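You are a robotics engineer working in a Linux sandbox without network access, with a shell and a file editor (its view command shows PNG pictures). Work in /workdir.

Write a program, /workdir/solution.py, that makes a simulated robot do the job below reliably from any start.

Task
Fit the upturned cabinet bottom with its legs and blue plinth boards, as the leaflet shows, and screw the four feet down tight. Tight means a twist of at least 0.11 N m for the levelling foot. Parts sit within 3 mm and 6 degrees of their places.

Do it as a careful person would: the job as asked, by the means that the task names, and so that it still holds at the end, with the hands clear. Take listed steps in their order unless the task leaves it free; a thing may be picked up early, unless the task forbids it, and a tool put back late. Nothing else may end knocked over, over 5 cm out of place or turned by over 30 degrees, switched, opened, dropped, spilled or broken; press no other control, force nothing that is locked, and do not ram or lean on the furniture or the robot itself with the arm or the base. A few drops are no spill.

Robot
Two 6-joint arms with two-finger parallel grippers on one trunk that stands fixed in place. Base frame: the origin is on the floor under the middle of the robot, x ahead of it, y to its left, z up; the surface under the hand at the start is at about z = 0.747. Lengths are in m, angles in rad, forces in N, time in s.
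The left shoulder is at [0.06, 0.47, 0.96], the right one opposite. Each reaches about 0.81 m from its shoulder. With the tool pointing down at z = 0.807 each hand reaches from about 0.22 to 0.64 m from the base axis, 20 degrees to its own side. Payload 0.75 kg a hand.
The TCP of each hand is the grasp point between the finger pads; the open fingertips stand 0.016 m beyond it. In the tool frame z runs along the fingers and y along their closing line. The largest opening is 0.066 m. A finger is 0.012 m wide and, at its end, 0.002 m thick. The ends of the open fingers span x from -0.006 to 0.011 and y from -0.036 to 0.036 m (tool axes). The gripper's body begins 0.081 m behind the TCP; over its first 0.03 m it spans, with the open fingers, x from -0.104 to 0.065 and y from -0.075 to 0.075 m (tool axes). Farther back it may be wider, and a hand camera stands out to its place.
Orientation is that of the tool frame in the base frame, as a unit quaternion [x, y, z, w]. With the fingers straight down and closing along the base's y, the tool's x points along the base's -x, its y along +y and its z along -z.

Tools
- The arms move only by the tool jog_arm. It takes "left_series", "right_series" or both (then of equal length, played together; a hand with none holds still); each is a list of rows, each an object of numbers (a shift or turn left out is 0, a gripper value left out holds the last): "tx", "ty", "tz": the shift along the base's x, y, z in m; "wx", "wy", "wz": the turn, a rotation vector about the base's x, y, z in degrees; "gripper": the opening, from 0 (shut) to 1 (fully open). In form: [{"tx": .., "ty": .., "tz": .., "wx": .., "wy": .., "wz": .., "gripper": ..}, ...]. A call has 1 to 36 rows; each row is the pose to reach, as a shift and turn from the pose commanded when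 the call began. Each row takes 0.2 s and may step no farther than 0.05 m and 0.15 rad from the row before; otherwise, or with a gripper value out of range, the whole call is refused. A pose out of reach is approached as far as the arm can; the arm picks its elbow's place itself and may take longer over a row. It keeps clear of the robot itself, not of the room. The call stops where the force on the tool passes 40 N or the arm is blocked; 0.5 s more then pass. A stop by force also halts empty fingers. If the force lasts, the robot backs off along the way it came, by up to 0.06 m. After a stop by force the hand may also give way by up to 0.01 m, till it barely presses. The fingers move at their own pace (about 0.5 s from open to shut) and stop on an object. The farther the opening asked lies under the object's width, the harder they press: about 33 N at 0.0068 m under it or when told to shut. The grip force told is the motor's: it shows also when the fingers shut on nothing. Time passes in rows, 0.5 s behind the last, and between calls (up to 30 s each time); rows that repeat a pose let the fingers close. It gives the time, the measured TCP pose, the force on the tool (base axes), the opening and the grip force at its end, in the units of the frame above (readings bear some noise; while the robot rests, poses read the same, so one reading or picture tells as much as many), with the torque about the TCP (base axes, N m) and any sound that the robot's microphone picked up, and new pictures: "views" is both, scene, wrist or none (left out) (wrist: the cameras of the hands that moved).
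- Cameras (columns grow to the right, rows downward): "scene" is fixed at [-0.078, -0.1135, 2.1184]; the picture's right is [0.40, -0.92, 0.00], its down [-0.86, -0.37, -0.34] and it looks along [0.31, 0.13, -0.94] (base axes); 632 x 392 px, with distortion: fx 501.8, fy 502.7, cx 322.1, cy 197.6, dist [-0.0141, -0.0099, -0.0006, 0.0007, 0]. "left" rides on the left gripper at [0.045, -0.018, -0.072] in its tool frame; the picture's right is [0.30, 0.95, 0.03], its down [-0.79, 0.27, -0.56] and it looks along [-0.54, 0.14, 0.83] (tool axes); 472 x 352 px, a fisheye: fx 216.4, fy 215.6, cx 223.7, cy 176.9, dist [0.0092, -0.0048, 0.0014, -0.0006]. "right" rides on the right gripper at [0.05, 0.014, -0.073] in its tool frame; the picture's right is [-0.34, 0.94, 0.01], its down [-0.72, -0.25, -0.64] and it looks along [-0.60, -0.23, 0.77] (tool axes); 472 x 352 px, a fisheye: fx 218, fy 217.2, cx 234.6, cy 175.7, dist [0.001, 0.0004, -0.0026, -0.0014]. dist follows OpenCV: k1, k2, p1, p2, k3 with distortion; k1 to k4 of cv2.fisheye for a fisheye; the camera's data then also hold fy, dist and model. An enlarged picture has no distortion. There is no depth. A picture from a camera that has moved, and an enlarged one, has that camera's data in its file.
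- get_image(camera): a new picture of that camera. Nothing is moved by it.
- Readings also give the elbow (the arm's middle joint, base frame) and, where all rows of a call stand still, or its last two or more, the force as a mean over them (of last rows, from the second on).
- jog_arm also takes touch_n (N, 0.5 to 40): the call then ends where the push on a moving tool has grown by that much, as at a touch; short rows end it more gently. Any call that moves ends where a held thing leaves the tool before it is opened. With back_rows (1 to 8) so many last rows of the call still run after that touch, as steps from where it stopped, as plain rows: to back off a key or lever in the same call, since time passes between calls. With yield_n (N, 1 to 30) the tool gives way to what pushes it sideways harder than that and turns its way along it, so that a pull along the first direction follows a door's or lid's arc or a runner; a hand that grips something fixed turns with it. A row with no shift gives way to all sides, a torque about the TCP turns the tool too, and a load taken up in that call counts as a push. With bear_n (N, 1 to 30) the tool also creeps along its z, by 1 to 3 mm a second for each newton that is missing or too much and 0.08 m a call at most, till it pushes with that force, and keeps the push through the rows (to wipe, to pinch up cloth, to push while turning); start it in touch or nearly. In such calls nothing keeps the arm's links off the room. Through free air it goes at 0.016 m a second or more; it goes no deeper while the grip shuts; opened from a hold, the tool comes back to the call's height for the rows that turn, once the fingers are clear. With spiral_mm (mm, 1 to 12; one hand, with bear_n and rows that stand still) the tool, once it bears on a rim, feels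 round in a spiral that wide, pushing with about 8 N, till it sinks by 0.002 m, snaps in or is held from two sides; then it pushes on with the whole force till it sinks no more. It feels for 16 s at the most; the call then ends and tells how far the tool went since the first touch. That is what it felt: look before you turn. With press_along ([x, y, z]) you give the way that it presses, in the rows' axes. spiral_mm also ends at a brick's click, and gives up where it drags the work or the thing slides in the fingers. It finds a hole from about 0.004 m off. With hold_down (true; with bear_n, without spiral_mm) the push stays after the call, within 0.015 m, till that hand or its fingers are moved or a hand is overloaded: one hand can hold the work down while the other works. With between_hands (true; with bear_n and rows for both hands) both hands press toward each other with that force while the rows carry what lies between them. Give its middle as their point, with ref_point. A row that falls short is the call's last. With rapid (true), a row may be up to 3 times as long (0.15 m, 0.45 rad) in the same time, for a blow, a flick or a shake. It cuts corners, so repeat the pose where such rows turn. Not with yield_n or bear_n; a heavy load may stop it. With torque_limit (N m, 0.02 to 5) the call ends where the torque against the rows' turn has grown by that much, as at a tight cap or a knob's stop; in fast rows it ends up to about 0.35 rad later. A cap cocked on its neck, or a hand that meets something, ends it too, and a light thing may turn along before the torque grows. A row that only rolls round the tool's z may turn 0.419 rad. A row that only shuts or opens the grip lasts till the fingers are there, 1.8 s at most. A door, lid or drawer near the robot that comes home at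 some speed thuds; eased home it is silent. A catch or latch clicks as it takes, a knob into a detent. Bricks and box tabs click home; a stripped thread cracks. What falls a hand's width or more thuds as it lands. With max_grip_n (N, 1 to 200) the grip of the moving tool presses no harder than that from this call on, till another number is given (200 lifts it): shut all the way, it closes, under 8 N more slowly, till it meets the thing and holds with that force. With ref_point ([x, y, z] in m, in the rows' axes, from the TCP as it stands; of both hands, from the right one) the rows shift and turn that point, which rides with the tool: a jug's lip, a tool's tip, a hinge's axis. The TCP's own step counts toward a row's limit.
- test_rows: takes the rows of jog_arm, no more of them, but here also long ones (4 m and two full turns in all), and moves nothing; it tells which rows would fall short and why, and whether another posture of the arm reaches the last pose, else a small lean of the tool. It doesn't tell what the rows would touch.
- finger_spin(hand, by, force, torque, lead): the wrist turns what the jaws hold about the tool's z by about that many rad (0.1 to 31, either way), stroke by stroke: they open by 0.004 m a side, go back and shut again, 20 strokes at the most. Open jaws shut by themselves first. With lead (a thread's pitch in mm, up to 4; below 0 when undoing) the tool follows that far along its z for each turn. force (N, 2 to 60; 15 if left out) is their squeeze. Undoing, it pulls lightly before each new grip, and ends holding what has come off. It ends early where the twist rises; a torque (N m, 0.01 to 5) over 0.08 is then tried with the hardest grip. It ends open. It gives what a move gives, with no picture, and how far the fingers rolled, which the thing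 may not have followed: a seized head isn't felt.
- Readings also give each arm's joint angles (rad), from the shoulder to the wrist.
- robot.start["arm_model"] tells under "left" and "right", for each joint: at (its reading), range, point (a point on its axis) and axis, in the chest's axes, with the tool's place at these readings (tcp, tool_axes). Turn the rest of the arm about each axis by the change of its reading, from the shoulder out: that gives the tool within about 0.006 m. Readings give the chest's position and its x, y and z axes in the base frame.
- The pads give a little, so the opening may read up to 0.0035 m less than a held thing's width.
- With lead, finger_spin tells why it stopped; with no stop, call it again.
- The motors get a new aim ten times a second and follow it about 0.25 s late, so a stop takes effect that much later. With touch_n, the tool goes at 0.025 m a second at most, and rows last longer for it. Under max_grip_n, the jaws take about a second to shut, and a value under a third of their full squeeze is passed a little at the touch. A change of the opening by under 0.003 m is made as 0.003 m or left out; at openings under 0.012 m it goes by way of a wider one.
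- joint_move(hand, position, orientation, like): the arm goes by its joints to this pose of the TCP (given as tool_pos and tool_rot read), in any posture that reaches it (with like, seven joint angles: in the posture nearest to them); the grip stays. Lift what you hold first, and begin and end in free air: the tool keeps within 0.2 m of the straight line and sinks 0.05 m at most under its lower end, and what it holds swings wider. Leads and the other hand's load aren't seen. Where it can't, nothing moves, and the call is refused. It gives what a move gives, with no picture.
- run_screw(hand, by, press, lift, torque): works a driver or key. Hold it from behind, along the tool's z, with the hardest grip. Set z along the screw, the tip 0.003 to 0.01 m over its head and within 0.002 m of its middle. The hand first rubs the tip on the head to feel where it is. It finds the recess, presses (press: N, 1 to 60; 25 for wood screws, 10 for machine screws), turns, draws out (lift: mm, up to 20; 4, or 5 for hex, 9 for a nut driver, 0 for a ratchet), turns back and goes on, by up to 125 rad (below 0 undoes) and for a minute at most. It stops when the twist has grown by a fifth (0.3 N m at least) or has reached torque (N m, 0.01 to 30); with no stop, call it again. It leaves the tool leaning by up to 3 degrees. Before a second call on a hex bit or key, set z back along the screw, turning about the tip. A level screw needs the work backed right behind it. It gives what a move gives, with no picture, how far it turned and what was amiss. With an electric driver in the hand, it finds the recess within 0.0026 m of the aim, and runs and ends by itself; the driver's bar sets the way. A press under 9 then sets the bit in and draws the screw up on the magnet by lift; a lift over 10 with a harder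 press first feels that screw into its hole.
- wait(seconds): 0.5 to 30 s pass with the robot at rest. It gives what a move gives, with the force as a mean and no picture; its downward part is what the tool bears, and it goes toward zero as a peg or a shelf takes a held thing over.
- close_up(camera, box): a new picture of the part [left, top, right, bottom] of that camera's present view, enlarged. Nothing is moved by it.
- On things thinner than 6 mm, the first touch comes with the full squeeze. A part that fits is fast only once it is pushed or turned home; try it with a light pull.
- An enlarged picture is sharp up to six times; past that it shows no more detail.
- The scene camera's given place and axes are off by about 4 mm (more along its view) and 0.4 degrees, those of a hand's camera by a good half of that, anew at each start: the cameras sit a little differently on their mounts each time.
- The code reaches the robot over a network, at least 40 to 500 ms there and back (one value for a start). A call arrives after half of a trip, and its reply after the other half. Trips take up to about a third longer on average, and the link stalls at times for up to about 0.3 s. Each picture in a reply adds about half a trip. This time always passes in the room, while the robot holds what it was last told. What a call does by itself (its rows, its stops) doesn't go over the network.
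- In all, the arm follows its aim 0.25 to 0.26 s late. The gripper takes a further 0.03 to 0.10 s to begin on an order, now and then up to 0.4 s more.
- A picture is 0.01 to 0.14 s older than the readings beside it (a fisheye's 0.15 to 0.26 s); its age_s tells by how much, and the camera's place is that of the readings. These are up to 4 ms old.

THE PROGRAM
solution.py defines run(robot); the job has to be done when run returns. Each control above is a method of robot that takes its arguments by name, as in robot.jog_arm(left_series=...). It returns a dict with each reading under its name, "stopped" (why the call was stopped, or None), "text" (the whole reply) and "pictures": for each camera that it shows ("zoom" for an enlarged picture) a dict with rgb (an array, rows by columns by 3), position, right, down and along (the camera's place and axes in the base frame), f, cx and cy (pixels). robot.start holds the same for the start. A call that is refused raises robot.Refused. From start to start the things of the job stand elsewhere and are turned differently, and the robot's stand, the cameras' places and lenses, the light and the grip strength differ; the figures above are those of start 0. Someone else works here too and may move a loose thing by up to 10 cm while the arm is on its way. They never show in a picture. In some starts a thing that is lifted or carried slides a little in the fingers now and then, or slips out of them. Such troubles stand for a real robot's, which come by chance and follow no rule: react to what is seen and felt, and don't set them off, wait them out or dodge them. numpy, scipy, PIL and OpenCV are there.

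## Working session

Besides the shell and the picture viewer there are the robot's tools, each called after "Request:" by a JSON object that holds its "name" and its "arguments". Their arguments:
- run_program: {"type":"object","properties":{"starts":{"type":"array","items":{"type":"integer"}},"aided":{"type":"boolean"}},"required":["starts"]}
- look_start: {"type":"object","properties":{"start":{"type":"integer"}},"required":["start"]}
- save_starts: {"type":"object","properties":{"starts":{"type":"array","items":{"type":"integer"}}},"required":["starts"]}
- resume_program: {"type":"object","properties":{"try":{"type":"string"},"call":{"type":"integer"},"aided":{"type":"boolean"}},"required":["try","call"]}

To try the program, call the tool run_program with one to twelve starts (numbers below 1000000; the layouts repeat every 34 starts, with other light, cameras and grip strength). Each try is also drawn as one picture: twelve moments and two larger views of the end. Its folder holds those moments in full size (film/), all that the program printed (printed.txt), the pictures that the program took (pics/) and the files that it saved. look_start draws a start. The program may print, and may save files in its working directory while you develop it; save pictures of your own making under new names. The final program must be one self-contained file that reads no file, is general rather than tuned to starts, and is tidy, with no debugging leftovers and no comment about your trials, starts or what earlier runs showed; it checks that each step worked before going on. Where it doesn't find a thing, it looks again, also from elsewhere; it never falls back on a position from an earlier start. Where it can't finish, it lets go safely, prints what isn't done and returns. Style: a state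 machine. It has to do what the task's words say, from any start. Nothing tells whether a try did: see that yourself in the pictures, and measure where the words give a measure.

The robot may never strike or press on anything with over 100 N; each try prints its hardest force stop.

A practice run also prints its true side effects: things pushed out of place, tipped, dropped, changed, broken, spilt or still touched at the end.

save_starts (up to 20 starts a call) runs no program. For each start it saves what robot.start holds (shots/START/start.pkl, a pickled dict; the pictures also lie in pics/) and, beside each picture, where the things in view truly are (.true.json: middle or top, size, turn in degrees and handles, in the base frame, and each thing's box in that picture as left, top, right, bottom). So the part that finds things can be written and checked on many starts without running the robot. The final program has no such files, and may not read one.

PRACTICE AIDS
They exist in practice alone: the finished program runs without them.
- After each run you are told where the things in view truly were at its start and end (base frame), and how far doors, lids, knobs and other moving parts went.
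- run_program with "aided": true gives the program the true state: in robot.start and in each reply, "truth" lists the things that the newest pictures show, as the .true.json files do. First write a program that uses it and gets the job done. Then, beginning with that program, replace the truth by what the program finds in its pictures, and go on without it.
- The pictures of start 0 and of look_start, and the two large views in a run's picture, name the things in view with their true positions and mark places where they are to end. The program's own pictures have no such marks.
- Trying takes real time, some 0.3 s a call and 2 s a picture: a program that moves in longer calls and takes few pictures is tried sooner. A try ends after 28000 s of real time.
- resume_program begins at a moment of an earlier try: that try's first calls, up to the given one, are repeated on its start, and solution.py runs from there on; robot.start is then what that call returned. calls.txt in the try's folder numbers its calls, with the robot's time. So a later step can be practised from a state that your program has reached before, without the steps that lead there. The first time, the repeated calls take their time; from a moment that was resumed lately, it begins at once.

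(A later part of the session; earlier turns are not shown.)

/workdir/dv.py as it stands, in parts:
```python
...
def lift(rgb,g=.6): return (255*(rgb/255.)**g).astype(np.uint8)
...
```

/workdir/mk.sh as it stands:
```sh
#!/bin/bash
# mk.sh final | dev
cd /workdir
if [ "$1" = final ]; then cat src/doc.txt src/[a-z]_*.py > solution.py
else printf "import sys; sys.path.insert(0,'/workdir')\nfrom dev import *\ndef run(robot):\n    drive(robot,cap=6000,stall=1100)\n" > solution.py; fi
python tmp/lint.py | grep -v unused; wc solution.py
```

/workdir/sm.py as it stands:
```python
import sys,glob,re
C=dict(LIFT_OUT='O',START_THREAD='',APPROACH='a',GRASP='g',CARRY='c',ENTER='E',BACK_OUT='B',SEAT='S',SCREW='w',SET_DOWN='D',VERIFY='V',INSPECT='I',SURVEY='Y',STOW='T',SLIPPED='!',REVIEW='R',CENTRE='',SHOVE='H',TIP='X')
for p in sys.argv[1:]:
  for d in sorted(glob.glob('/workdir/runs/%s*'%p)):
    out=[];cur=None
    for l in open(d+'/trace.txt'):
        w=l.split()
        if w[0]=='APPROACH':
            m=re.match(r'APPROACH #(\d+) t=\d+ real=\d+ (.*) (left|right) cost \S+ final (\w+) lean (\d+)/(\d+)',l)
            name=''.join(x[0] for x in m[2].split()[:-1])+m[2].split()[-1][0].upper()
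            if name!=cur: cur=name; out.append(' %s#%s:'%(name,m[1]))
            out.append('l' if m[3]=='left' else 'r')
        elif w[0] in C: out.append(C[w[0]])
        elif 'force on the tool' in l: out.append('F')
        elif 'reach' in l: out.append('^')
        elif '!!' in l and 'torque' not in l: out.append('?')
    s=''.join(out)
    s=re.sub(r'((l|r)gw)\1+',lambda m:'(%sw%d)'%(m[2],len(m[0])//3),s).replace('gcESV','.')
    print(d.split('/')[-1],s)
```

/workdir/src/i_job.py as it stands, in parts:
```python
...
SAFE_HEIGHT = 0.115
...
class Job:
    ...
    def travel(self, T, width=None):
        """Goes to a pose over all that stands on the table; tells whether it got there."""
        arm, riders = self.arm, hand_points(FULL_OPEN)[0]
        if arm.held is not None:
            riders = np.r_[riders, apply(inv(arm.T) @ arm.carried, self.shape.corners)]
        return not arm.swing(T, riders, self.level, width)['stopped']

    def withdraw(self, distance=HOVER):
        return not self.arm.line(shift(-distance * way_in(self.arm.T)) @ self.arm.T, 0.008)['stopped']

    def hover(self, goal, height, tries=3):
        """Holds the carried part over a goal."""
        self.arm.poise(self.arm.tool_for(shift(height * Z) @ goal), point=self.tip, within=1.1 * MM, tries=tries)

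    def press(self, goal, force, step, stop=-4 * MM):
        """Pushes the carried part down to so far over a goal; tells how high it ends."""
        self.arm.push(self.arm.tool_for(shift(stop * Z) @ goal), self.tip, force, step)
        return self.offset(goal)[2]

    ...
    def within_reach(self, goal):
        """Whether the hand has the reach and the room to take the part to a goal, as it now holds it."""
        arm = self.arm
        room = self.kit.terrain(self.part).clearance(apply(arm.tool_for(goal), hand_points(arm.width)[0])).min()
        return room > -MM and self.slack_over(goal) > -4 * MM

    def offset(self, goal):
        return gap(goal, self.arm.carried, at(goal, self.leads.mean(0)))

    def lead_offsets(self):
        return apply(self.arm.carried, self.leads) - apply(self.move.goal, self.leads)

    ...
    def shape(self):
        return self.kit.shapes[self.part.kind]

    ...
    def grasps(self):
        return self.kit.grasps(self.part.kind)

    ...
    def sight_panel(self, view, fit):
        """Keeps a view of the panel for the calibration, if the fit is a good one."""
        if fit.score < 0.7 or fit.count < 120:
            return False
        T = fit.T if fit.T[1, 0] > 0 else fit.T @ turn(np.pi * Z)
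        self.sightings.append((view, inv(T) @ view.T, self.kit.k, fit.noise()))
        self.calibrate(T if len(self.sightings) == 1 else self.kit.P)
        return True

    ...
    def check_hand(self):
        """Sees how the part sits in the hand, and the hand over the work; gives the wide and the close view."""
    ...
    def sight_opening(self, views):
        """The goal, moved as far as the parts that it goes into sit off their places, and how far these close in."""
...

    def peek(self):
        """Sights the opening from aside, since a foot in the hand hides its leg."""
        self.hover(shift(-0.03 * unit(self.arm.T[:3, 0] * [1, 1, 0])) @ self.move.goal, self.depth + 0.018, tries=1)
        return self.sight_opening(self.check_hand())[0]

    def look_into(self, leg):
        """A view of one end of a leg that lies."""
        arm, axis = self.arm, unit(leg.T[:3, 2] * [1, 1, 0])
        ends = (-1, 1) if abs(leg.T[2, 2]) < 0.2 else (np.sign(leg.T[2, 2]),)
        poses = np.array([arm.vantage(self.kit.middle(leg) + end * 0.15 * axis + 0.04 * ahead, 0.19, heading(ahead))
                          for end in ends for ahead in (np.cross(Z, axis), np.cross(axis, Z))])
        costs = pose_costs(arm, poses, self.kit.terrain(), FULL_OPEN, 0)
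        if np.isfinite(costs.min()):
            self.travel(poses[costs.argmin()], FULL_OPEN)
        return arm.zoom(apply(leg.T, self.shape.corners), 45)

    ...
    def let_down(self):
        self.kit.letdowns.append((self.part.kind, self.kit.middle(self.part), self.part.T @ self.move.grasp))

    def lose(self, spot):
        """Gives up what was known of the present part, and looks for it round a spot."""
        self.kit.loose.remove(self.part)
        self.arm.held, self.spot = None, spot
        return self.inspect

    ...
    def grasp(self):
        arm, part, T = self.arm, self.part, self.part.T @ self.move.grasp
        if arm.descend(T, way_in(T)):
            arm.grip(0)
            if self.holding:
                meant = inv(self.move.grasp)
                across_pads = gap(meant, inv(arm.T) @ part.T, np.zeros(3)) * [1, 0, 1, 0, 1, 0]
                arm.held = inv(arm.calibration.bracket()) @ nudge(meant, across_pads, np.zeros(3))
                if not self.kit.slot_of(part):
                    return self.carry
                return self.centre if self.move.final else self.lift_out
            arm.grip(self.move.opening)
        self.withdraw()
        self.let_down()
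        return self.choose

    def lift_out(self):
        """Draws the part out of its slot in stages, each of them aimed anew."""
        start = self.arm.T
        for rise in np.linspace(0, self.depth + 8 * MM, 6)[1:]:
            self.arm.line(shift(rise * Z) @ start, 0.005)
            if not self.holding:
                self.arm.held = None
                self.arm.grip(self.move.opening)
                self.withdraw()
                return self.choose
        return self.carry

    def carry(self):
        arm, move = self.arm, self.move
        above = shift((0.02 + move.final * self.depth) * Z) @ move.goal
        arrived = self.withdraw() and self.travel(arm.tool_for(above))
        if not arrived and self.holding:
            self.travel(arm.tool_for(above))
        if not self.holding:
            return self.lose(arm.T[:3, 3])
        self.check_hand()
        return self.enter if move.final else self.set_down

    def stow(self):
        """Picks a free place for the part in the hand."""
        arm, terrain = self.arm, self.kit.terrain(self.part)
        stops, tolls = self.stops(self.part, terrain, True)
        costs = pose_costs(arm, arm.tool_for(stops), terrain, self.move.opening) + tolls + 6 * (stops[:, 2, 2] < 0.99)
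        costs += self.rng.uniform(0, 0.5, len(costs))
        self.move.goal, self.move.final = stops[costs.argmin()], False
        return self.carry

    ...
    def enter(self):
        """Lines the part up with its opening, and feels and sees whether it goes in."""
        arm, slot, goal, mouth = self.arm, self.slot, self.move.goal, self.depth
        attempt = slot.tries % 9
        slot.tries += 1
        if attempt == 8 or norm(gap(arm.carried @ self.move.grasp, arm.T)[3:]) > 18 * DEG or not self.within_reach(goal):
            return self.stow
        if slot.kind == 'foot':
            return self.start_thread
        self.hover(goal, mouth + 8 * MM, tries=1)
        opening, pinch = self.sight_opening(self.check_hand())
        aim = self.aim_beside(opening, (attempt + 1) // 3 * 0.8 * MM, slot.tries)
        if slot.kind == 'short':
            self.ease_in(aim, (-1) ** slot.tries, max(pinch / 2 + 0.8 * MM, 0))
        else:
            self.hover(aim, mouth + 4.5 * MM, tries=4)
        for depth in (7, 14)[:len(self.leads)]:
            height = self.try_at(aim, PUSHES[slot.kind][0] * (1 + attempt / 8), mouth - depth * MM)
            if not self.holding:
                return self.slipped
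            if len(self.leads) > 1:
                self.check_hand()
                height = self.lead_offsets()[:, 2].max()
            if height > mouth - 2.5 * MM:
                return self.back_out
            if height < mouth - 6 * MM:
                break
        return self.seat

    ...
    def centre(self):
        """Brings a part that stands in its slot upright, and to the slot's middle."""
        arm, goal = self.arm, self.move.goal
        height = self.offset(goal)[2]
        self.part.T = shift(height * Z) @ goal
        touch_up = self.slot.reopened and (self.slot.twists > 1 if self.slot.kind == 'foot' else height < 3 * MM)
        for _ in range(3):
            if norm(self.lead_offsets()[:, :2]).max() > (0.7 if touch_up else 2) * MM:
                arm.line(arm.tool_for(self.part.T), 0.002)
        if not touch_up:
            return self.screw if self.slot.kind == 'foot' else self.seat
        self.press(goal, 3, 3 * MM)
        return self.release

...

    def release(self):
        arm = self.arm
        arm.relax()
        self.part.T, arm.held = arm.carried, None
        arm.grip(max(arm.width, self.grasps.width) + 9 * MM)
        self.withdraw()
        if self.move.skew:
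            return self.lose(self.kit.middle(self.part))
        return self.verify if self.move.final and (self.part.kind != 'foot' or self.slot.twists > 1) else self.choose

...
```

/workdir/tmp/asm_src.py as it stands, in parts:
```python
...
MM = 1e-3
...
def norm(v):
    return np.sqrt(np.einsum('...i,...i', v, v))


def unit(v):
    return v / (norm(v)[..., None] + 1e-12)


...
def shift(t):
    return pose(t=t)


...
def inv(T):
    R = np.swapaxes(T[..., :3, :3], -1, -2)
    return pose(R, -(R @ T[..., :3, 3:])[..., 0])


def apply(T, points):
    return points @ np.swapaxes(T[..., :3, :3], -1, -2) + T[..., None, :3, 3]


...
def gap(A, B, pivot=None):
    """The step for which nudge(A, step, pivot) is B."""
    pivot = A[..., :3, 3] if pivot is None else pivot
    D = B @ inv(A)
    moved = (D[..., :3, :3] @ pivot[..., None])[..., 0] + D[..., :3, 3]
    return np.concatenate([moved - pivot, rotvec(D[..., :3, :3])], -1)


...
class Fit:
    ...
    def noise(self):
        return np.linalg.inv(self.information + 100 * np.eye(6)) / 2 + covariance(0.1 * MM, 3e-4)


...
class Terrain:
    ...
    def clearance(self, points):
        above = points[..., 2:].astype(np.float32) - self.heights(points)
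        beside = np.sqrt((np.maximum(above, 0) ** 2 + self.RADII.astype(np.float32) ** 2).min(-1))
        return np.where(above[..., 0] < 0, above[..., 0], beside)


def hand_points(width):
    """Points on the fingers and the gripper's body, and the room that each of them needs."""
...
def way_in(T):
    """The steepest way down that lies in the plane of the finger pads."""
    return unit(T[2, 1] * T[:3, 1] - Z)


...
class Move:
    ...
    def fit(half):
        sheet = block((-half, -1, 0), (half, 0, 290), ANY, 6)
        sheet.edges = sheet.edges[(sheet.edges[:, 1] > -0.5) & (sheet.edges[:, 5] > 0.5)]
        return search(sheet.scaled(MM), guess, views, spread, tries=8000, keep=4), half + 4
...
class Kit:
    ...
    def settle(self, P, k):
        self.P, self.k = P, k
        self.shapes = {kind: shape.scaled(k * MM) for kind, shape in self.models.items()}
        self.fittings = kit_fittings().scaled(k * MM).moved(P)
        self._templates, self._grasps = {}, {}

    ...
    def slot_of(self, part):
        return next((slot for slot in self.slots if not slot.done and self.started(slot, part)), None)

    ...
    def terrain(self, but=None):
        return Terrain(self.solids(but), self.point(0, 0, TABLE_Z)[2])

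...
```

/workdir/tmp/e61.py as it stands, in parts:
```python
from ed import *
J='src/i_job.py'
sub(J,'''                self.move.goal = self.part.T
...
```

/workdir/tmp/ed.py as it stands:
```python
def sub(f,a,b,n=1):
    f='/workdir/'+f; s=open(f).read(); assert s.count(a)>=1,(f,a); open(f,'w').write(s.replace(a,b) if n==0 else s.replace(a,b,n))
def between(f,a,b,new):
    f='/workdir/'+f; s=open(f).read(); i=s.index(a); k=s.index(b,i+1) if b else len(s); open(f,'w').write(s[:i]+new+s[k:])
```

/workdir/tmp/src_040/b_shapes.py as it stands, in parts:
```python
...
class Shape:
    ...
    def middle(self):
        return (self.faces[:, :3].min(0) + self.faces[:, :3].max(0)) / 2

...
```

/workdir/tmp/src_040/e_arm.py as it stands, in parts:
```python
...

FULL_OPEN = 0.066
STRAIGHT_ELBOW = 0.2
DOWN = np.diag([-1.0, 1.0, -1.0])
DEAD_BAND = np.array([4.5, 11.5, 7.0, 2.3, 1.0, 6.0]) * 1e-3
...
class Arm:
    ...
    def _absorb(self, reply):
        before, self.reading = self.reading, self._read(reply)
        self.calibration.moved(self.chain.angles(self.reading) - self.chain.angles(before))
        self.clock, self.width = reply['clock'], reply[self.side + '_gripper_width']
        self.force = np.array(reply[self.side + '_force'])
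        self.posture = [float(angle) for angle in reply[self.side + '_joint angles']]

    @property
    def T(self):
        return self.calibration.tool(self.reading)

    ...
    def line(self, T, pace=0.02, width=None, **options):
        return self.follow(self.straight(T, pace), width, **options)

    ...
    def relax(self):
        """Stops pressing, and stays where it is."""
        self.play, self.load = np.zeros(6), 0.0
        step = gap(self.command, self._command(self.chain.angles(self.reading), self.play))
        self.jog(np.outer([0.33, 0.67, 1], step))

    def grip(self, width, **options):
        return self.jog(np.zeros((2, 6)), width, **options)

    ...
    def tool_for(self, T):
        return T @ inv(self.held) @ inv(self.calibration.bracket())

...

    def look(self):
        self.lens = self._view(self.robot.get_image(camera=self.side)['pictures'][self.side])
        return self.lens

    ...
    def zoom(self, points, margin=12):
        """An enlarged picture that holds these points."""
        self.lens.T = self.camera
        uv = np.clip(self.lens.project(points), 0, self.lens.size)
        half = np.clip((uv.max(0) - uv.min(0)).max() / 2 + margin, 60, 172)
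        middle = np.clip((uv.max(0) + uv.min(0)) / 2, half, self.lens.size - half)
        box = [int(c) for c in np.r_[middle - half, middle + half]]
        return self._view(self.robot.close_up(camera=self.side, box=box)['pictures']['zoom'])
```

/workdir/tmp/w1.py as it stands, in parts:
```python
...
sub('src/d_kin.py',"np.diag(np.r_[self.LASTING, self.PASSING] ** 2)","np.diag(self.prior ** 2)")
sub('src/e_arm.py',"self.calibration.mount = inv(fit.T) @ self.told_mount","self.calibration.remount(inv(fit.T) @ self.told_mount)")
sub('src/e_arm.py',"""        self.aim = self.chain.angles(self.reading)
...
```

```bash
cd /workdir && cp -r src tmp/src_041 && cd tmp && cat > e1.py <<'E'
from ed import *
# settle
sub('src/e_arm.py',"""        self.posture = [float(angle) for angle in reply[self.side + '_joint angles']]
""","""        self.posture, self.at_rest = [float(angle) for angle in reply[self.side + '_joint angles']], False
""")
sub('src/e_arm.py',"""    def look(self):
""","""    def settle(self):
        \"\"\"Waits until the arm has stopped swaying, since a picture is older than the readings beside it.\"\"\"
        for _ in range(4):
            if not self.at_rest:
                before = self.reading
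                self._absorb(self.robot.wait(seconds=0.5))
                self.at_rest = norm(gap(before, self.reading)[:3]) < 1.2 * MM

    def look(self):
        self.settle()
""")
sub('src/e_arm.py',"""        self.lens.T = self.camera
""","""        self.settle()
        self.lens.T = self.camera
""")
# sightings
sub('src/i_job.py',"""        self.sightings.append((view, inv(T) @ view.T, self.kit.k, fit.noise()))
""","""        mistrust = 1 + (max(0.9 - fit.score, 0) / 0.05) ** 2
        self.sightings.append((view, inv(T) @ view.T, self.kit.k, mistrust * fit.noise()))
""")
# peek
between('src/i_job.py',"    def peek(self):","    def look_into","""    def peek(self):
        \"\"\"Sights the opening from aside, where there is room, since a socket or foot in the hand hides it.\"\"\"
        arm, goal, height = self.arm, self.move.goal, self.depth + 0.018
        aside = shift(-0.03 * unit(arm.T[:3, 0] * [1, 1, 0])) @ goal
        points = np.r_[apply(aside, self.shape.points), apply(arm.tool_for(aside), hand_points(arm.width)[0])]
        room = self.kit.terrain(self.part).clearance(points + height * Z).min()
        self.hover(aside if room > 3 * MM else goal, height, tries=1)
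        return self.sight_opening(self.check_hand())[0]

""")
sub('src/i_job.py',"""            return self.start_thread
        self.hover(goal, mouth + 8 * MM, tries=1)
""","""            return self.start_thread
        if slot.kind == 'socket':
            self.peek()
        self.hover(goal, mouth + 8 * MM, tries=1)
""")
# lift, carry, abandon
sub('src/i_job.py',"""                if not self.kit.slot_of(part):
                    return self.carry
""","""                if not self.kit.slot_of(part):
                    return self.lift
""")
sub('src/i_job.py',"""    def lift_out(self):
""","""    def lift(self):
        \"\"\"Raises the part a little, to see that it comes. A skew grasp may wedge it, and is then made lighter.\"\"\"
        arm, start = self.arm, self.arm.T
        for rise, squeeze in ((0.016, FULL_GRIP), (0.024, 8 if self.move.skew else FULL_GRIP)):
            arm.line(shift(-rise * way_in(start)) @ start, 0.006, free=False, max_grip_n=squeeze)
            free = gap(arm.T, start)[:3] @ way_in(start) > 8 * MM
            if not free:
                arm.relax()
            if squeeze < FULL_GRIP:
                arm.grip(0, max_grip_n=FULL_GRIP)
            if free or not self.holding:
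                return self.carry
        return self.abandon

    def abandon(self):
        \"\"\"Lowers a part that can't be moved until it stands, lets go of it, and looks at it afresh.\"\"\"
        self.let_down()
        self.press(self.arm.carried, 2.5, 5 * MM, -2 * SAFE_HEIGHT)
        self.let_go()
        return self.lose(self.kit.middle(self.part))

    def lift_out(self):
""")
between('src/i_job.py',"    def carry(self):","    def stow","""    def carry(self):
        arm, move = self.arm, self.move
        above = shift((0.02 + move.final * self.depth) * Z) @ move.goal
        for _ in range(2):
            arrived = self.withdraw(0.026) and self.travel(arm.tool_for(above))
            if not self.holding:
                return self.lose(arm.T[:3, 3])
            if arrived:
                self.check_hand()
                return self.enter if move.final else self.set_down
        return self.abandon

""")
between('src/i_job.py',"    def release(self):","        if self.move.skew:","""    def release(self):
        self.let_go()
""")
sub('src/i_job.py',"""    def hover(self, goal, height, tries=3):
""","""    def let_go(self):
        arm = self.arm
        arm.relax()
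        self.part.T, arm.held = arm.carried, None
        arm.grip(max(arm.width, self.grasps.width) + 9 * MM)
        self.withdraw()

    def hover(self, goal, height, tries=3):
""")
sub('src/e_arm.py',"FULL_OPEN = 0.066\n","FULL_OPEN = 0.066\nFULL_GRIP = 200\n")
# centre
sub('src/i_job.py',"""        for _ in range(3):
            if norm(self.lead_offsets()[:, :2]).max() > (0.7 if touch_up else 2) * MM:
                arm.line(arm.tool_for(self.part.T), 0.002)
""","""        aim = self.part.T
        for _ in range(3):
            if norm(self.lead_offsets()[:, :2]).max() > (0.7 if touch_up else 2) * MM:
                arm.line(arm.tool_for(aim), 0.002, free=False)
                aim = shift(-0.6 * self.offset(self.part.T)[:3]) @ aim
""")
sub('devlog.py',"""            return r
        return f
    def save(s):
        for i in range(0,len(s.log),100): pickle.dump(s.log[i:i+100],open('log%02d.pkl'%(i//100),'wb'))
""","""            if len(s.log)>=40: s.save()
            return r
        return f
    def save(s):
        if s.log: pickle.dump(s.log,open('log%04d.pkl'%s.n,'wb')); s.log=[]
""")
E
python e1.py; cd ..; sed -n '/def feel_rim/,/return height/p' src/i_job.py; grep -n "points" src/b_shapes.py | head; grep -h "grip 0.0" runs/04*/trace.txt | wc -l
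```

```text
    def feel_rim(self, opening):
        """The height at which a foot's stem stands on its leg, beside the bore."""
        beside = shift(8 * MM * self.kit.P[:3, 0]) @ opening
        self.hover(beside, self.depth + 4.5 * MM, tries=2)
        height = self.press(beside, PUSHES['foot'][0], 3.5 * MM, self.depth - 5 * MM)
        self.arm.relax()
        return height
24:    """A rigid model: its solids, points along its edges and points on its faces.
70:    def points(self):
75:        return self.points[np.unique((self.points @ all_ways(60).T).argmax(0))]
570
```

```bash
cd /workdir && ./mk.sh final && ./mk.sh dev && cat solution.py && df -h /workdir | tail -1 && du -sh runs
```

```text
undefined x in top
undefined y in top
unknown attrs {'joint_move'}
never used set() lines 2544 longest 128
  2554  16102 127584 solution.py
undefined x in top
undefined y in top
unknown attrs {'joint_move'}
never used set() lines 2544 longest 128
  4  10 113 solution.py
import sys; sys.path.insert(0,'/workdir')
from dev import *
def run(robot):
    drive(robot,cap=6000,stall=1100)
/dev/vda        252G   22G   60G  28% /
21G	runs
```

Request:
{"name": "run_program", "arguments": {"starts": [23,60,40,41,42,59,62,63], "aided": true}}

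```text
start 23: the program ran to its end; ended at 4311 s after 2102 calls; force stops 0; side effects: none; picture: runs/042_start23/film.png
truly, at the start (base frame, m): leg socket middle [0.487, 0.389, 0.786], turned 91.0 degrees; square leg middle [0.606, -0.045, 0.803], turned 89.0 degrees; leg socket middle [0.319, 0.133, 0.787], turned 24.0 degrees; square leg middle [0.584, -0.12, 0.803], turned -61.0 degrees; leg socket middle [0.334, 0.0, 0.787], turned 86.0 degrees; square leg middle [0.482, -0.19, 0.803], turned -102.0 degrees; leg socket middle [0.329, -0.093, 0.787], turned -112.0 degrees; square leg middle [0.603, 0.039, 0.803], turned -33.0 degrees; long plinth board middle [0.442, 0.247, 0.803], turned 0.0 degrees; short plinth board middle [0.376, -0.289, 0.803], turned 0.0 degrees; long plinth board middle [0.401, 0.426, 0.803], turned 74.0 degrees; short plinth board middle [0.536, -0.289, 0.803], turned -180.0 degrees; levelling foot middle [0.341, -0.222, 0.785], turned -107.0 degrees; levelling foot middle [0.406, -0.222, 0.785], turned -58.0 degrees; levelling foot middle [0.563, -0.328, 0.781], turned 68.0 degrees; levelling foot middle [0.586, -0.236, 0.781], turned 157.0 degrees
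truly, at the end (base frame, m): leg socket middle [0.512, 0.122, 0.791], turned 91.0 degrees; square leg middle [0.437, -0.028, 0.822], turned 91.0 degrees; leg socket middle [0.435, 0.121, 0.792], turned 90.0 degrees; square leg middle [0.433, 0.121, 0.823], turned 1.0 degrees; leg socket middle [0.512, -0.026, 0.791], turned 91.0 degrees; square leg middle [0.159, -0.104, 0.065], turned 73.0 degrees; square leg middle [0.513, 0.122, 0.822], turned 2.0 degrees; long plinth board middle [0.425, 0.046, 0.818], turned -89.0 degrees; short plinth board middle [0.299, 0.037, 0.803], turned 90.0 degrees; long plinth board middle [0.525, 0.047, 0.817], turned 92.0 degrees; short plinth board middle [0.469, 0.153, 0.818], turned -3.0 degrees; levelling foot middle [0.513, 0.122, 0.856], turned -19.0 degrees; levelling foot middle [0.432, 0.12, 0.857], turned 1.0 degrees; levelling foot middle [0.437, -0.028, 0.856], turned 110.0 degrees; levelling foot middle [0.19, -0.117, 0.066], turned 58.0 degrees; plinth leaflet middle [0.727, 0.049, 0.884], turned -90.0 degrees
truly, parts that move: grinder pad turns from 0 (shut) to 360 (open) degrees: 0 at the start, 0 to 0 on the way, 0 at the end
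DEV ABORT hunt 2102
14 done; reviews 3 real 6003 flB(-0.9,-4.0,-1.0)t4 nlB(-1.1,2.0,0.0) lsB(-5.3,4.2,0.0) flF(0.0,-1.9,0.3)t2 nlF(-1.3,3.7,1.3)t3 nrF(-1.1,-0.1,0.3)

start 60: the program ran to its end; ended at 2698 s after 1414 calls; force stops 0; side effects: none; picture: runs/042_start60/film.png
truly, at the start (base frame, m): leg socket middle [0.365, 0.319, 0.779], turned 84.0 degrees; square leg middle [0.374, 0.007, 0.797], turned 87.0 degrees; leg socket middle [0.381, 0.242, 0.779], turned 15.0 degrees; square leg middle [0.438, 0.007, 0.797], turned 94.0 degrees; leg socket middle [0.57, -0.024, 0.778], turned -166.0 degrees; square leg middle [0.634, 0.189, 0.795], turned 80.0 degrees; leg socket middle [0.368, 0.108, 0.779], turned 79.0 degrees; square leg middle [0.626, 0.101, 0.795], turned 133.0 degrees; long plinth board middle [0.492, 0.387, 0.795], turned -1.0 degrees; short plinth board middle [0.406, -0.128, 0.795], turned 179.0 degrees; long plinth board middle [0.56, 0.535, 0.795], turned -113.0 degrees; short plinth board middle [0.563, -0.13, 0.795], turned 179.0 degrees; levelling foot middle [0.348, -0.179, 0.762], turned -34.0 degrees; levelling foot middle [0.652, -0.078, 0.762], turned 125.0 degrees; levelling foot middle [0.501, -0.064, 0.777], turned 94.0 degrees; levelling foot middle [0.504, -0.183, 0.762], turned 103.0 degrees
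truly, at the end (base frame, m): leg socket middle [0.471, 0.272, 0.783], turned 88.0 degrees; square leg middle [0.545, 0.27, 0.813], turned 89.0 degrees; leg socket middle [0.543, 0.126, 0.783], turned 89.0 degrees; square leg middle [0.543, 0.126, 0.813], turned 179.0 degrees; leg socket middle [0.469, 0.127, 0.783], turned -92.0 degrees; square leg middle [0.471, 0.272, 0.813], turned 88.0 degrees; leg socket middle [0.545, 0.271, 0.783], turned 89.0 degrees; square leg middle [0.469, 0.127, 0.813], turned 177.0 degrees; long plinth board middle [0.554, 0.198, 0.809], turned 89.0 degrees; short plinth board middle [0.509, 0.307, 0.809], turned -1.0 degrees; long plinth board middle [0.461, 0.2, 0.809], turned -91.0 degrees; short plinth board middle [0.504, 0.09, 0.809], turned -1.0 degrees; levelling foot middle [0.543, 0.126, 0.846], turned 149.0 degrees; levelling foot middle [0.469, 0.127, 0.846], turned -17.0 degrees; levelling foot middle [0.471, 0.272, 0.846], turned -34.0 degrees; levelling foot middle [0.545, 0.27, 0.846], turned 4.0 degrees
16 done; reviews 2 real 3360 flB(-0.4,-1.0,0.2) nlB(0.4,-0.0,0.2) lsB(-0.4,-0.5,0.2) rsB(-0.6,1.5,0.2) flF(-1.0,-0.1,0.8) frF(0.1,-0.1,0.8) nlF(-0.1,0.1,0.8) nrF(0.0,0.1,0.8)

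start 40: the program ran to its end; ended at 2376 s after 1338 calls; force stops 0; side effects: none; picture: runs/042_start40/film.png
truly, at the start (base frame, m): leg socket middle [0.316, 0.23, 0.777], turned 74.0 degrees; square leg middle [0.313, -0.063, 0.793], turned 88.0 degrees; leg socket middle [0.313, 0.158, 0.777], turned -97.0 degrees; square leg middle [0.374, -0.066, 0.793], turned 91.0 degrees; leg socket middle [0.31, 0.086, 0.777], turned -104.0 degrees; square leg middle [0.538, -0.12, 0.792], turned -55.0 degrees; leg socket middle [0.308, 0.014, 0.777], turned 88.0 degrees; square leg middle [0.55, -0.063, 0.792], turned 49.0 degrees; long plinth board middle [0.424, 0.304, 0.792], turned -2.0 degrees; short plinth board middle [0.34, -0.194, 0.792], turned 178.0 degrees; long plinth board middle [0.409, 0.461, 0.792], turned -92.0 degrees; short plinth board middle [0.49, -0.199, 0.792], turned 178.0 degrees; levelling foot middle [0.482, -0.263, 0.76], turned 148.0 degrees; levelling foot middle [0.371, -0.132, 0.775], turned 70.0 degrees; levelling foot middle [0.345, -0.258, 0.76], turned -24.0 degrees; levelling foot middle [0.555, -0.262, 0.76], turned -6.0 degrees
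truly, at the end (base frame, m): leg socket middle [0.407, 0.049, 0.781], turned 87.0 degrees; square leg middle [0.483, 0.184, 0.809], turned 178.0 degrees; leg socket middle [0.477, 0.046, 0.781], turned 88.0 degrees; square leg middle [0.478, 0.045, 0.809], turned 178.0 degrees; leg socket middle [0.483, 0.184, 0.781], turned -92.0 degrees; square leg middle [0.413, 0.187, 0.809], turned 88.0 degrees; leg socket middle [0.413, 0.187, 0.781], turned 88.0 degrees; square leg middle [0.407, 0.049, 0.809], turned 88.0 degrees; long plinth board middle [0.49, 0.114, 0.805], turned 88.0 degrees; short plinth board middle [0.439, 0.013, 0.805], turned 178.0 degrees; long plinth board middle [0.401, 0.118, 0.805], turned -93.0 degrees; short plinth board middle [0.451, 0.22, 0.805], turned -3.0 degrees; levelling foot middle [0.413, 0.187, 0.841], turned -114.0 degrees; levelling foot middle [0.483, 0.184, 0.841], turned 94.0 degrees; levelling foot middle [0.407, 0.049, 0.841], turned 31.0 degrees; levelling foot middle [0.478, 0.045, 0.841], turned 86.0 degrees
16 done; reviews 2 real 3147 flB(-0.6,-1.3,-1.0) nlB(-0.4,0.2,-1.0) lsB(0.5,-1.5,-1.0) rsB(-0.5,1.5,-1.0) flF(0.1,0.1,-0.3) frF(-1.0,-1.0,-0.3)t1 nlF(0.0,-0.1,-0.3) nrF(-0.1,-0.1,-0.3)

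start 41: the program ran to its end; ended at 2225 s after 1099 calls; force stops 0; side effects: none; picture: runs/042_start41/film.png
truly, at the start (base frame, m): leg socket middle [0.248, 0.243, 0.775], turned 101.0 degrees; square leg middle [0.314, -0.046, 0.792], turned 101.0 degrees; leg socket middle [0.265, 0.155, 0.775], turned 87.0 degrees; square leg middle [0.548, 0.074, 0.79], turned 6.0 degrees; leg socket middle [0.379, -0.044, 0.775], turned 111.0 degrees; square leg middle [0.435, -0.022, 0.792], turned 101.0 degrees; leg socket middle [0.288, 0.024, 0.775], turned 99.0 degrees; square leg middle [0.548, -0.008, 0.79], turned -109.0 degrees; long plinth board middle [0.352, 0.335, 0.79], turned 14.0 degrees; short plinth board middle [0.371, -0.168, 0.79], turned -169.0 degrees; long plinth board middle [0.299, 0.472, 0.79], turned -176.0 degrees; short plinth board middle [0.52, -0.138, 0.79], turned -169.0 degrees; levelling foot middle [0.327, -0.112, 0.773], turned -176.0 degrees; levelling foot middle [0.387, -0.1, 0.773], turned 90.0 degrees; levelling foot middle [0.448, -0.088, 0.773], turned -34.0 degrees; levelling foot middle [0.332, -0.236, 0.758], turned -130.0 degrees
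truly, at the end (base frame, m): leg socket middle [0.449, 0.1, 0.779], turned 100.0 degrees; square leg middle [0.423, 0.237, 0.808], turned -169.0 degrees; leg socket middle [0.353, 0.224, 0.779], turned 101.0 degrees; square leg middle [0.354, 0.224, 0.808], turned 101.0 degrees; leg socket middle [0.38, 0.086, 0.779], turned 100.0 degrees; square leg middle [0.449, 0.1, 0.808], turned 100.0 degrees; leg socket middle [0.423, 0.237, 0.779], turned 101.0 degrees; square leg middle [0.38, 0.086, 0.808], turned -79.0 degrees; long plinth board middle [0.358, 0.154, 0.804], turned -79.0 degrees; short plinth board middle [0.382, 0.265, 0.804], turned 10.0 degrees; long plinth board middle [0.445, 0.17, 0.804], turned 101.0 degrees; short plinth board middle [0.421, 0.059, 0.804], turned -169.0 degrees; levelling foot middle [0.423, 0.237, 0.84], turned 36.0 degrees; levelling foot middle [0.449, 0.1, 0.84], turned 142.0 degrees; levelling foot middle [0.354, 0.224, 0.84], turned 167.0 degrees; levelling foot middle [0.38, 0.086, 0.84], turned -39.0 degrees
16 done; reviews 2 real 3038 flB(-0.2,-0.1,-0.2) nlB(0.6,-0.4,-0.2) lsB(0.5,-0.7,-0.2) rsB(-0.1,0.1,-0.2) flF(-0.2,-0.0,0.4) frF(0.2,0.4,0.4) nlF(0.1,-1.0,0.4) nrF(-0.4,-0.3,0.4)

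start 42: the program ran to its end; ended at 2422 s after 1203 calls; force stops 0; side effects: none; picture: runs/042_start42/film.png
truly, at the start (base frame, m): leg socket middle [0.303, 0.122, 0.787], turned 84.0 degrees; square leg middle [0.28, -0.189, 0.805], turned 84.0 degrees; leg socket middle [0.295, 0.037, 0.787], turned 76.0 degrees; square leg middle [0.344, -0.196, 0.805], turned 84.0 degrees; leg socket middle [0.52, -0.281, 0.786], turned -127.0 degrees; square leg middle [0.54, -0.136, 0.803], turned 24.0 degrees; leg socket middle [0.275, -0.125, 0.787], turned -100.0 degrees; square leg middle [0.545, -0.228, 0.803], turned 111.0 degrees; long plinth board middle [0.427, 0.186, 0.803], turned -11.0 degrees; short plinth board middle [0.293, -0.328, 0.803], turned 174.0 degrees; long plinth board middle [0.426, 0.287, 0.803], turned -5.0 degrees; short plinth board middle [0.459, -0.346, 0.803], turned 174.0 degrees; levelling foot middle [0.273, -0.26, 0.785], turned -149.0 degrees; levelling foot middle [0.337, -0.266, 0.785], turned 115.0 degrees; levelling foot middle [0.402, -0.273, 0.785], turned 90.0 degrees; levelling foot middle [0.287, -0.031, 0.781], turned 132.0 degrees
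truly, at the end (base frame, m): leg socket middle [0.403, 0.07, 0.791], turned 84.0 degrees; square leg middle [0.478, 0.062, 0.822], turned 173.0 degrees; leg socket middle [0.478, 0.062, 0.791], turned 84.0 degrees; square leg middle [0.403, 0.07, 0.822], turned -6.0 degrees; leg socket middle [0.387, -0.077, 0.791], turned -97.0 degrees; square leg middle [0.388, -0.077, 0.822], turned 83.0 degrees; leg socket middle [0.462, -0.085, 0.791], turned -97.0 degrees; square leg middle [0.462, -0.085, 0.822], turned 172.0 degrees; long plinth board middle [0.386, -0.002, 0.818], turned -96.0 degrees; short plinth board middle [0.443, 0.102, 0.818], turned -6.0 degrees; long plinth board middle [0.479, -0.013, 0.818], turned 83.0 degrees; short plinth board middle [0.42, -0.117, 0.818], turned 174.0 degrees; levelling foot middle [0.462, -0.085, 0.855], turned -155.0 degrees; levelling foot middle [0.388, -0.077, 0.855], turned 89.0 degrees; levelling foot middle [0.403, 0.07, 0.855], turned 168.0 degrees; levelling foot middle [0.478, 0.062, 0.855], turned 166.0 degrees
16 done; reviews 2 real 3207 flB(-0.5,0.1,0.6) nlB(0.5,-0.1,0.6) lsB(-0.6,1.4,0.6) rsB(0.4,0.6,0.6) flF(0.0,-0.1,0.3) frF(0.1,-0.1,0.3) nlF(-0.1,0.1,0.3) nrF(0.1,-0.9,0.3)

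start 59: the program ran to its end; ended at 2607 s after 1131 calls; force stops 0; side effects: none; picture: runs/042_start59/film.png
truly, at the start (base frame, m): leg socket middle [0.286, 0.158, 0.786], turned -44.0 degrees; square leg middle [0.258, -0.139, 0.803], turned 179.0 degrees; leg socket middle [0.269, 0.07, 0.786], turned 76.0 degrees; square leg middle [0.319, -0.144, 0.803], turned 85.0 degrees; leg socket middle [0.263, 0.011, 0.786], turned 85.0 degrees; square leg middle [0.489, -0.202, 0.801], turned -38.0 degrees; leg socket middle [0.256, -0.061, 0.786], turned 85.0 degrees; square leg middle [0.512, -0.051, 0.801], turned 18.0 degrees; long plinth board middle [0.388, 0.222, 0.801], turned 175.0 degrees; short plinth board middle [0.278, -0.27, 0.801], turned 175.0 degrees; long plinth board middle [0.406, 0.309, 0.801], turned -10.0 degrees; short plinth board middle [0.428, -0.284, 0.801], turned 175.0 degrees; levelling foot middle [0.252, -0.205, 0.785], turned -155.0 degrees; levelling foot middle [0.313, -0.21, 0.785], turned -98.0 degrees; levelling foot middle [0.47, -0.348, 0.77], turned -4.0 degrees; levelling foot middle [0.434, -0.221, 0.785], turned -51.0 degrees
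truly, at the end (base frame, m): leg socket middle [0.441, 0.1, 0.79], turned -96.0 degrees; square leg middle [0.441, 0.1, 0.819], turned -96.0 degrees; leg socket middle [0.371, 0.107, 0.79], turned 84.0 degrees; square leg middle [0.371, 0.107, 0.819], turned 175.0 degrees; leg socket middle [0.427, -0.038, 0.79], turned 84.0 degrees; square leg middle [0.427, -0.038, 0.819], turned -6.0 degrees; leg socket middle [0.357, -0.031, 0.79], turned 84.0 degrees; square leg middle [0.357, -0.031, 0.819], turned 84.0 degrees; long plinth board middle [0.443, 0.031, 0.815], turned 84.0 degrees; short plinth board middle [0.389, -0.068, 0.815], turned 174.0 degrees; long plinth board middle [0.355, 0.039, 0.815], turned -95.0 degrees; short plinth board middle [0.407, 0.139, 0.815], turned -5.0 degrees; levelling foot middle [0.371, 0.107, 0.85], turned -36.0 degrees; levelling foot middle [0.427, -0.038, 0.85], turned -19.0 degrees; levelling foot middle [0.357, -0.031, 0.85], turned 66.0 degrees; levelling foot middle [0.441, 0.1, 0.85], turned 63.0 degrees
16 done; reviews 2 real 3386 flB(1.0,-0.1,0.0) nlB(0.0,0.3,0.0) lsB(1.2,2.6,0.0) rsB(0.6,-0.4,0.0) flF(0.1,0.1,-0.2) frF(-0.0,0.1,-0.2) nlF(0.0,-0.1,-0.2) nrF(-0.1,-0.1,-0.2)

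start 62: the program ran to its end; ended at 2393 s after 1300 calls; force stops 0; side effects: none; picture: runs/042_start62/film.png
truly, at the start (base frame, m): leg socket middle [0.353, 0.257, 0.778], turned 72.0 degrees; square leg middle [0.298, -0.037, 0.796], turned 78.0 degrees; leg socket middle [0.357, 0.194, 0.778], turned 168.0 degrees; square leg middle [0.361, -0.051, 0.796], turned 78.0 degrees; leg socket middle [0.323, 0.104, 0.778], turned 78.0 degrees; square leg middle [0.557, -0.043, 0.794], turned -6.0 degrees; leg socket middle [0.306, 0.045, 0.778], turned 78.0 degrees; square leg middle [0.583, 0.045, 0.794], turned -100.0 degrees; long plinth board middle [0.481, 0.327, 0.794], turned -12.0 degrees; short plinth board middle [0.302, -0.179, 0.794], turned 168.0 degrees; long plinth board middle [0.552, 0.435, 0.794], turned -179.0 degrees; short plinth board middle [0.458, -0.212, 0.794], turned 168.0 degrees; levelling foot middle [0.535, -0.14, 0.772], turned -59.0 degrees; levelling foot middle [0.471, -0.264, 0.76], turned 24.0 degrees; levelling foot middle [0.41, -0.133, 0.776], turned 99.0 degrees; levelling foot middle [0.261, -0.218, 0.76], turned -63.0 degrees
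truly, at the end (base frame, m): leg socket middle [0.521, 0.192, 0.782], turned 78.0 degrees; square leg middle [0.521, 0.192, 0.812], turned 167.0 degrees; leg socket middle [0.416, 0.064, 0.782], turned 77.0 degrees; square leg middle [0.489, 0.048, 0.812], turned 167.0 degrees; leg socket middle [0.489, 0.048, 0.782], turned 77.0 degrees; square leg middle [0.416, 0.064, 0.812], turned -14.0 degrees; leg socket middle [0.448, 0.208, 0.782], turned 77.0 degrees; square leg middle [0.448, 0.208, 0.812], turned -13.0 degrees; long plinth board middle [0.423, 0.138, 0.808], turned -103.0 degrees; short plinth board middle [0.444, 0.02, 0.808], turned -12.0 degrees; long plinth board middle [0.514, 0.118, 0.808], turned 77.0 degrees; short plinth board middle [0.492, 0.235, 0.808], turned -13.0 degrees; levelling foot middle [0.489, 0.048, 0.846], turned -13.0 degrees; levelling foot middle [0.416, 0.064, 0.846], turned 5.0 degrees; levelling foot middle [0.521, 0.192, 0.846], turned 78.0 degrees; levelling foot middle [0.448, 0.208, 0.846], turned -60.0 degrees
16 done; reviews 2 real 3152 flB(0.1,0.2,-0.4) nlB(-0.1,-0.2,-0.4) lsB(-0.6,0.2,-0.4) rsB(-0.6,0.6,-0.4) flF(0.1,0.1,0.5) frF(0.0,0.2,0.5) nlF(-0.0,-0.2,0.5) nrF(-0.1,-0.1,0.5)

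start 63: the program ran to its end; ended at 2862 s after 1270 calls; force stops 0; side effects: none; picture: runs/042_start63/film.png
truly, at the start (base frame, m): leg socket middle [0.54, 0.321, 0.782], turned -179.0 degrees; square leg middle [0.296, -0.194, 0.8], turned 83.0 degrees; leg socket middle [0.577, -0.045, 0.782], turned 83.0 degrees; square leg middle [0.541, -0.245, 0.798], turned 74.0 degrees; leg socket middle [0.305, -0.039, 0.783], turned -103.0 degrees; square leg middle [0.422, -0.209, 0.8], turned 81.0 degrees; leg socket middle [0.294, -0.1, 0.783], turned 82.0 degrees; square leg middle [0.486, -0.217, 0.8], turned -5.0 degrees; long plinth board middle [0.448, 0.158, 0.798], turned -5.0 degrees; short plinth board middle [0.314, -0.333, 0.798], turned -6.0 degrees; long plinth board middle [0.452, 0.268, 0.798], turned -7.0 degrees; short plinth board middle [0.469, -0.351, 0.798], turned 173.0 degrees; levelling foot middle [0.288, -0.263, 0.781], turned -19.0 degrees; levelling foot middle [0.351, -0.271, 0.781], turned -38.0 degrees; levelling foot middle [0.414, -0.278, 0.781], turned 120.0 degrees; levelling foot middle [0.367, -0.395, 0.766], turned 110.0 degrees
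truly, at the end (base frame, m): leg socket middle [0.42, 0.059, 0.787], turned -98.0 degrees; square leg middle [0.493, 0.05, 0.817], turned -97.0 degrees; leg socket middle [0.403, -0.085, 0.787], turned 82.0 degrees; square leg middle [0.476, -0.094, 0.817], turned 173.0 degrees; leg socket middle [0.493, 0.05, 0.787], turned -97.0 degrees; square leg middle [0.403, -0.085, 0.817], turned 172.0 degrees; leg socket middle [0.476, -0.094, 0.787], turned 82.0 degrees; square leg middle [0.42, 0.059, 0.817], turned 83.0 degrees; long plinth board middle [0.402, -0.011, 0.813], turned -97.0 degrees; short plinth board middle [0.434, -0.125, 0.813], turned -7.0 degrees; long plinth board middle [0.493, -0.023, 0.813], turned 83.0 degrees; short plinth board middle [0.459, 0.091, 0.813], turned -7.0 degrees; levelling foot middle [0.403, -0.085, 0.85], turned -48.0 degrees; levelling foot middle [0.476, -0.094, 0.85], turned -21.0 degrees; levelling foot middle [0.42, 0.059, 0.85], turned -149.0 degrees; levelling foot middle [0.493, 0.05, 0.85], turned -25.0 degrees
16 done; reviews 2 real 3598 flB(-0.1,0.6,0.0) nlB(1.0,0.5,0.0) lsB(0.7,1.9,0.0) rsB(-0.1,1.2,0.0) flF(-0.1,0.2,0.4) frF(-0.2,0.0,0.4) nlF(0.2,-0.0,0.4) nrF(0.1,-0.2,0.4)
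```

```bash
cd /workdir && python sm.py 042
```

```text
042_start23 Y flS#30:l. frS#74:r. nlS#120:l. nrS#163:r. flL#207:l. frL#254:r. nlL#300:rgcDl. nrL#368:rrr. flB#421:l. nlB#463:l. lsB#502:rgcDl. rsB#586:r. flF#633:rgcDlgcEwlgw frF#723:rgcEw(rw3) nlF#818:rgcDlgcEwlgw nrF#909:rgcEwrgw flF#968:(lw4)V frF#1039:rr(rw4)r(rw2)rg(rw2)V nlF#1268:(lw3)V nrF#1319:(rw3)VR frF#1390:rgrgVrgVrgV nlF#1487:lgVR rsB#1532:rgOcDR frF#1583:rgVrrgrgVrgVrrrgcEBETcDrIrgcEBEBETcD?rIrIrIlIlIrIYIIlIYIIIIYrIrII
042_start40 Y flS#30:ll. frS#73:l. nlS#114:lgcEBEBEBESV nrS#197:l. flL#237:l. frL#276:l. nlL#313:rgcDl. nrL#380:r. flB#426:l. nlB#466:l. lsB#507:rgcDl. rsB#595:r.lgSV flF#666:lgcEwlgw frF#722:rgcEw(lw3) nlF#840:rgcDlgcEwlgw nrF#921:rgcEwlgw flF#990:(lw3)V frF#1040:(lw7)V nlF#1161:(lw3)V nrF#1210:(lw3)VR flF#1280:lgV nlF#1297:lgVR
042_start41 Y flS#30:lgcEBESV frS#84:l. nlS#125:l. nrS#162:r. flL#209:lgcEBESV frL#258:l. nlL#296:l. nrL#333:r. flB#378:l. nlB#420:l. lsB#459:rgcDl. rsB#539:r. flF#596:lgcEwlgw frF#651:lgcEwlgw nlF#707:lgcEwlgw nrF#761:rgcEwlgw flF#823:(lw3)V frF#871:(lw3)V nlF#918:(lw3)V nrF#965:(lw3)VR flF#1038:lgV nlF#1058:lgVR
042_start42 Y flS#33:l. frS#81:r. nlS#128:l. nrS#172:r. flL#213:l. frL#257:r. nlL#297:r. nrL#338:r. flB#376:l. nlB#424:l. lsB#465:rgcDl. rsB#544:r. flF#597:lgcEw(lw3) frF#680:rgcEwrgw nlF#738:rgcEwlgw nrF#801:rgcEwrgw flF#855:lgwlg(lw6)V frF#972:(rw3)V nlF#1025:(lw4)V nrF#1089:(rw3)VR flF#1157:lgVR
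042_start59 Y flS#30:l. frS#71:r. nlS#114:l. nrS#154:r. flL#197:l. frL#238:r. nlL#279:r. nrL#320:r. flB#358:l. nlB#402:l. lsB#442:rgcDl. rsB#519:r. flF#580:rgcDlgcEwlgw frF#658:rgcEwrgw nlF#713:rgcDlgcEwlgw nrF#793:rgcEwrgw flF#847:(lw3)V frF#896:(rw3)V nlF#949:(lw3)V nrF#999:(rw3)VR flF#1068:lgV nlF#1089:lgVR
042_start60 Y flS#31:l. frS#75:lgcEBESV nlS#135:l. nrS#177:rgcDTcDIl. flL#279:l. frL#320:l. nlL#360:l. nrL#399:ll. flB#448:l. nlB#488:l. lsB#531:rgcDl. rsB#614:rgcDl. flF#699:rgcDlgcEwlgw frF#787:rgcDlIlgcEw(lw2) nlF#901:lgcEwlgw nrF#956:rgcDlgcEwlgw flF#1048:(lw4)V frF#1114:(lw3)lg(lw4)V nlF#1239:(lw3)V nrF#1286:(lw4)VR flB#1372:lgVR
042_start62 Y flS#30:l. frS#73:ll. nlS#122:l. nrS#162:l. flL#203:l. frL#240:l. nlL#279:l. nrL#314:r. flB#358:l. nlB#404:l. lsB#446:rgcDl. rsB#527:rgcDlgcEBESV flF#619:lgcEwlgw frF#679:rgcDlgcEw(lw2) nlF#781:rrgcDlgcEwlgw nrF#874:rrgcEwlgw flF#941:(lw4)V frF#1006:(lw3)lg(lw4)V nlF#1129:(lw3)V nrF#1176:(lw4)VR flF#1258:lgVR
042_start63 Y flS#30:l. frS#74:rr. nlS#120:l. nrS#162:rgcEBESV flL#226:r. frL#267:r. nlL#305:r. nrL#347:r. flB#385:lgcDr.rgSV nlB#477:l. lsB#520:rgcDl. rsB#603:r. flF#654:rgcEw(lw3) frF#750:rgcEwrgw nlF#805:rgcEwlgw nrF#864:rgcEwrgw flF#921:(lw5)lg(lw2)V frF#1040:(rw3)V nlF#1092:(lw4)V nrF#1159:(rw3)VR flF#1227:lgVR
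```

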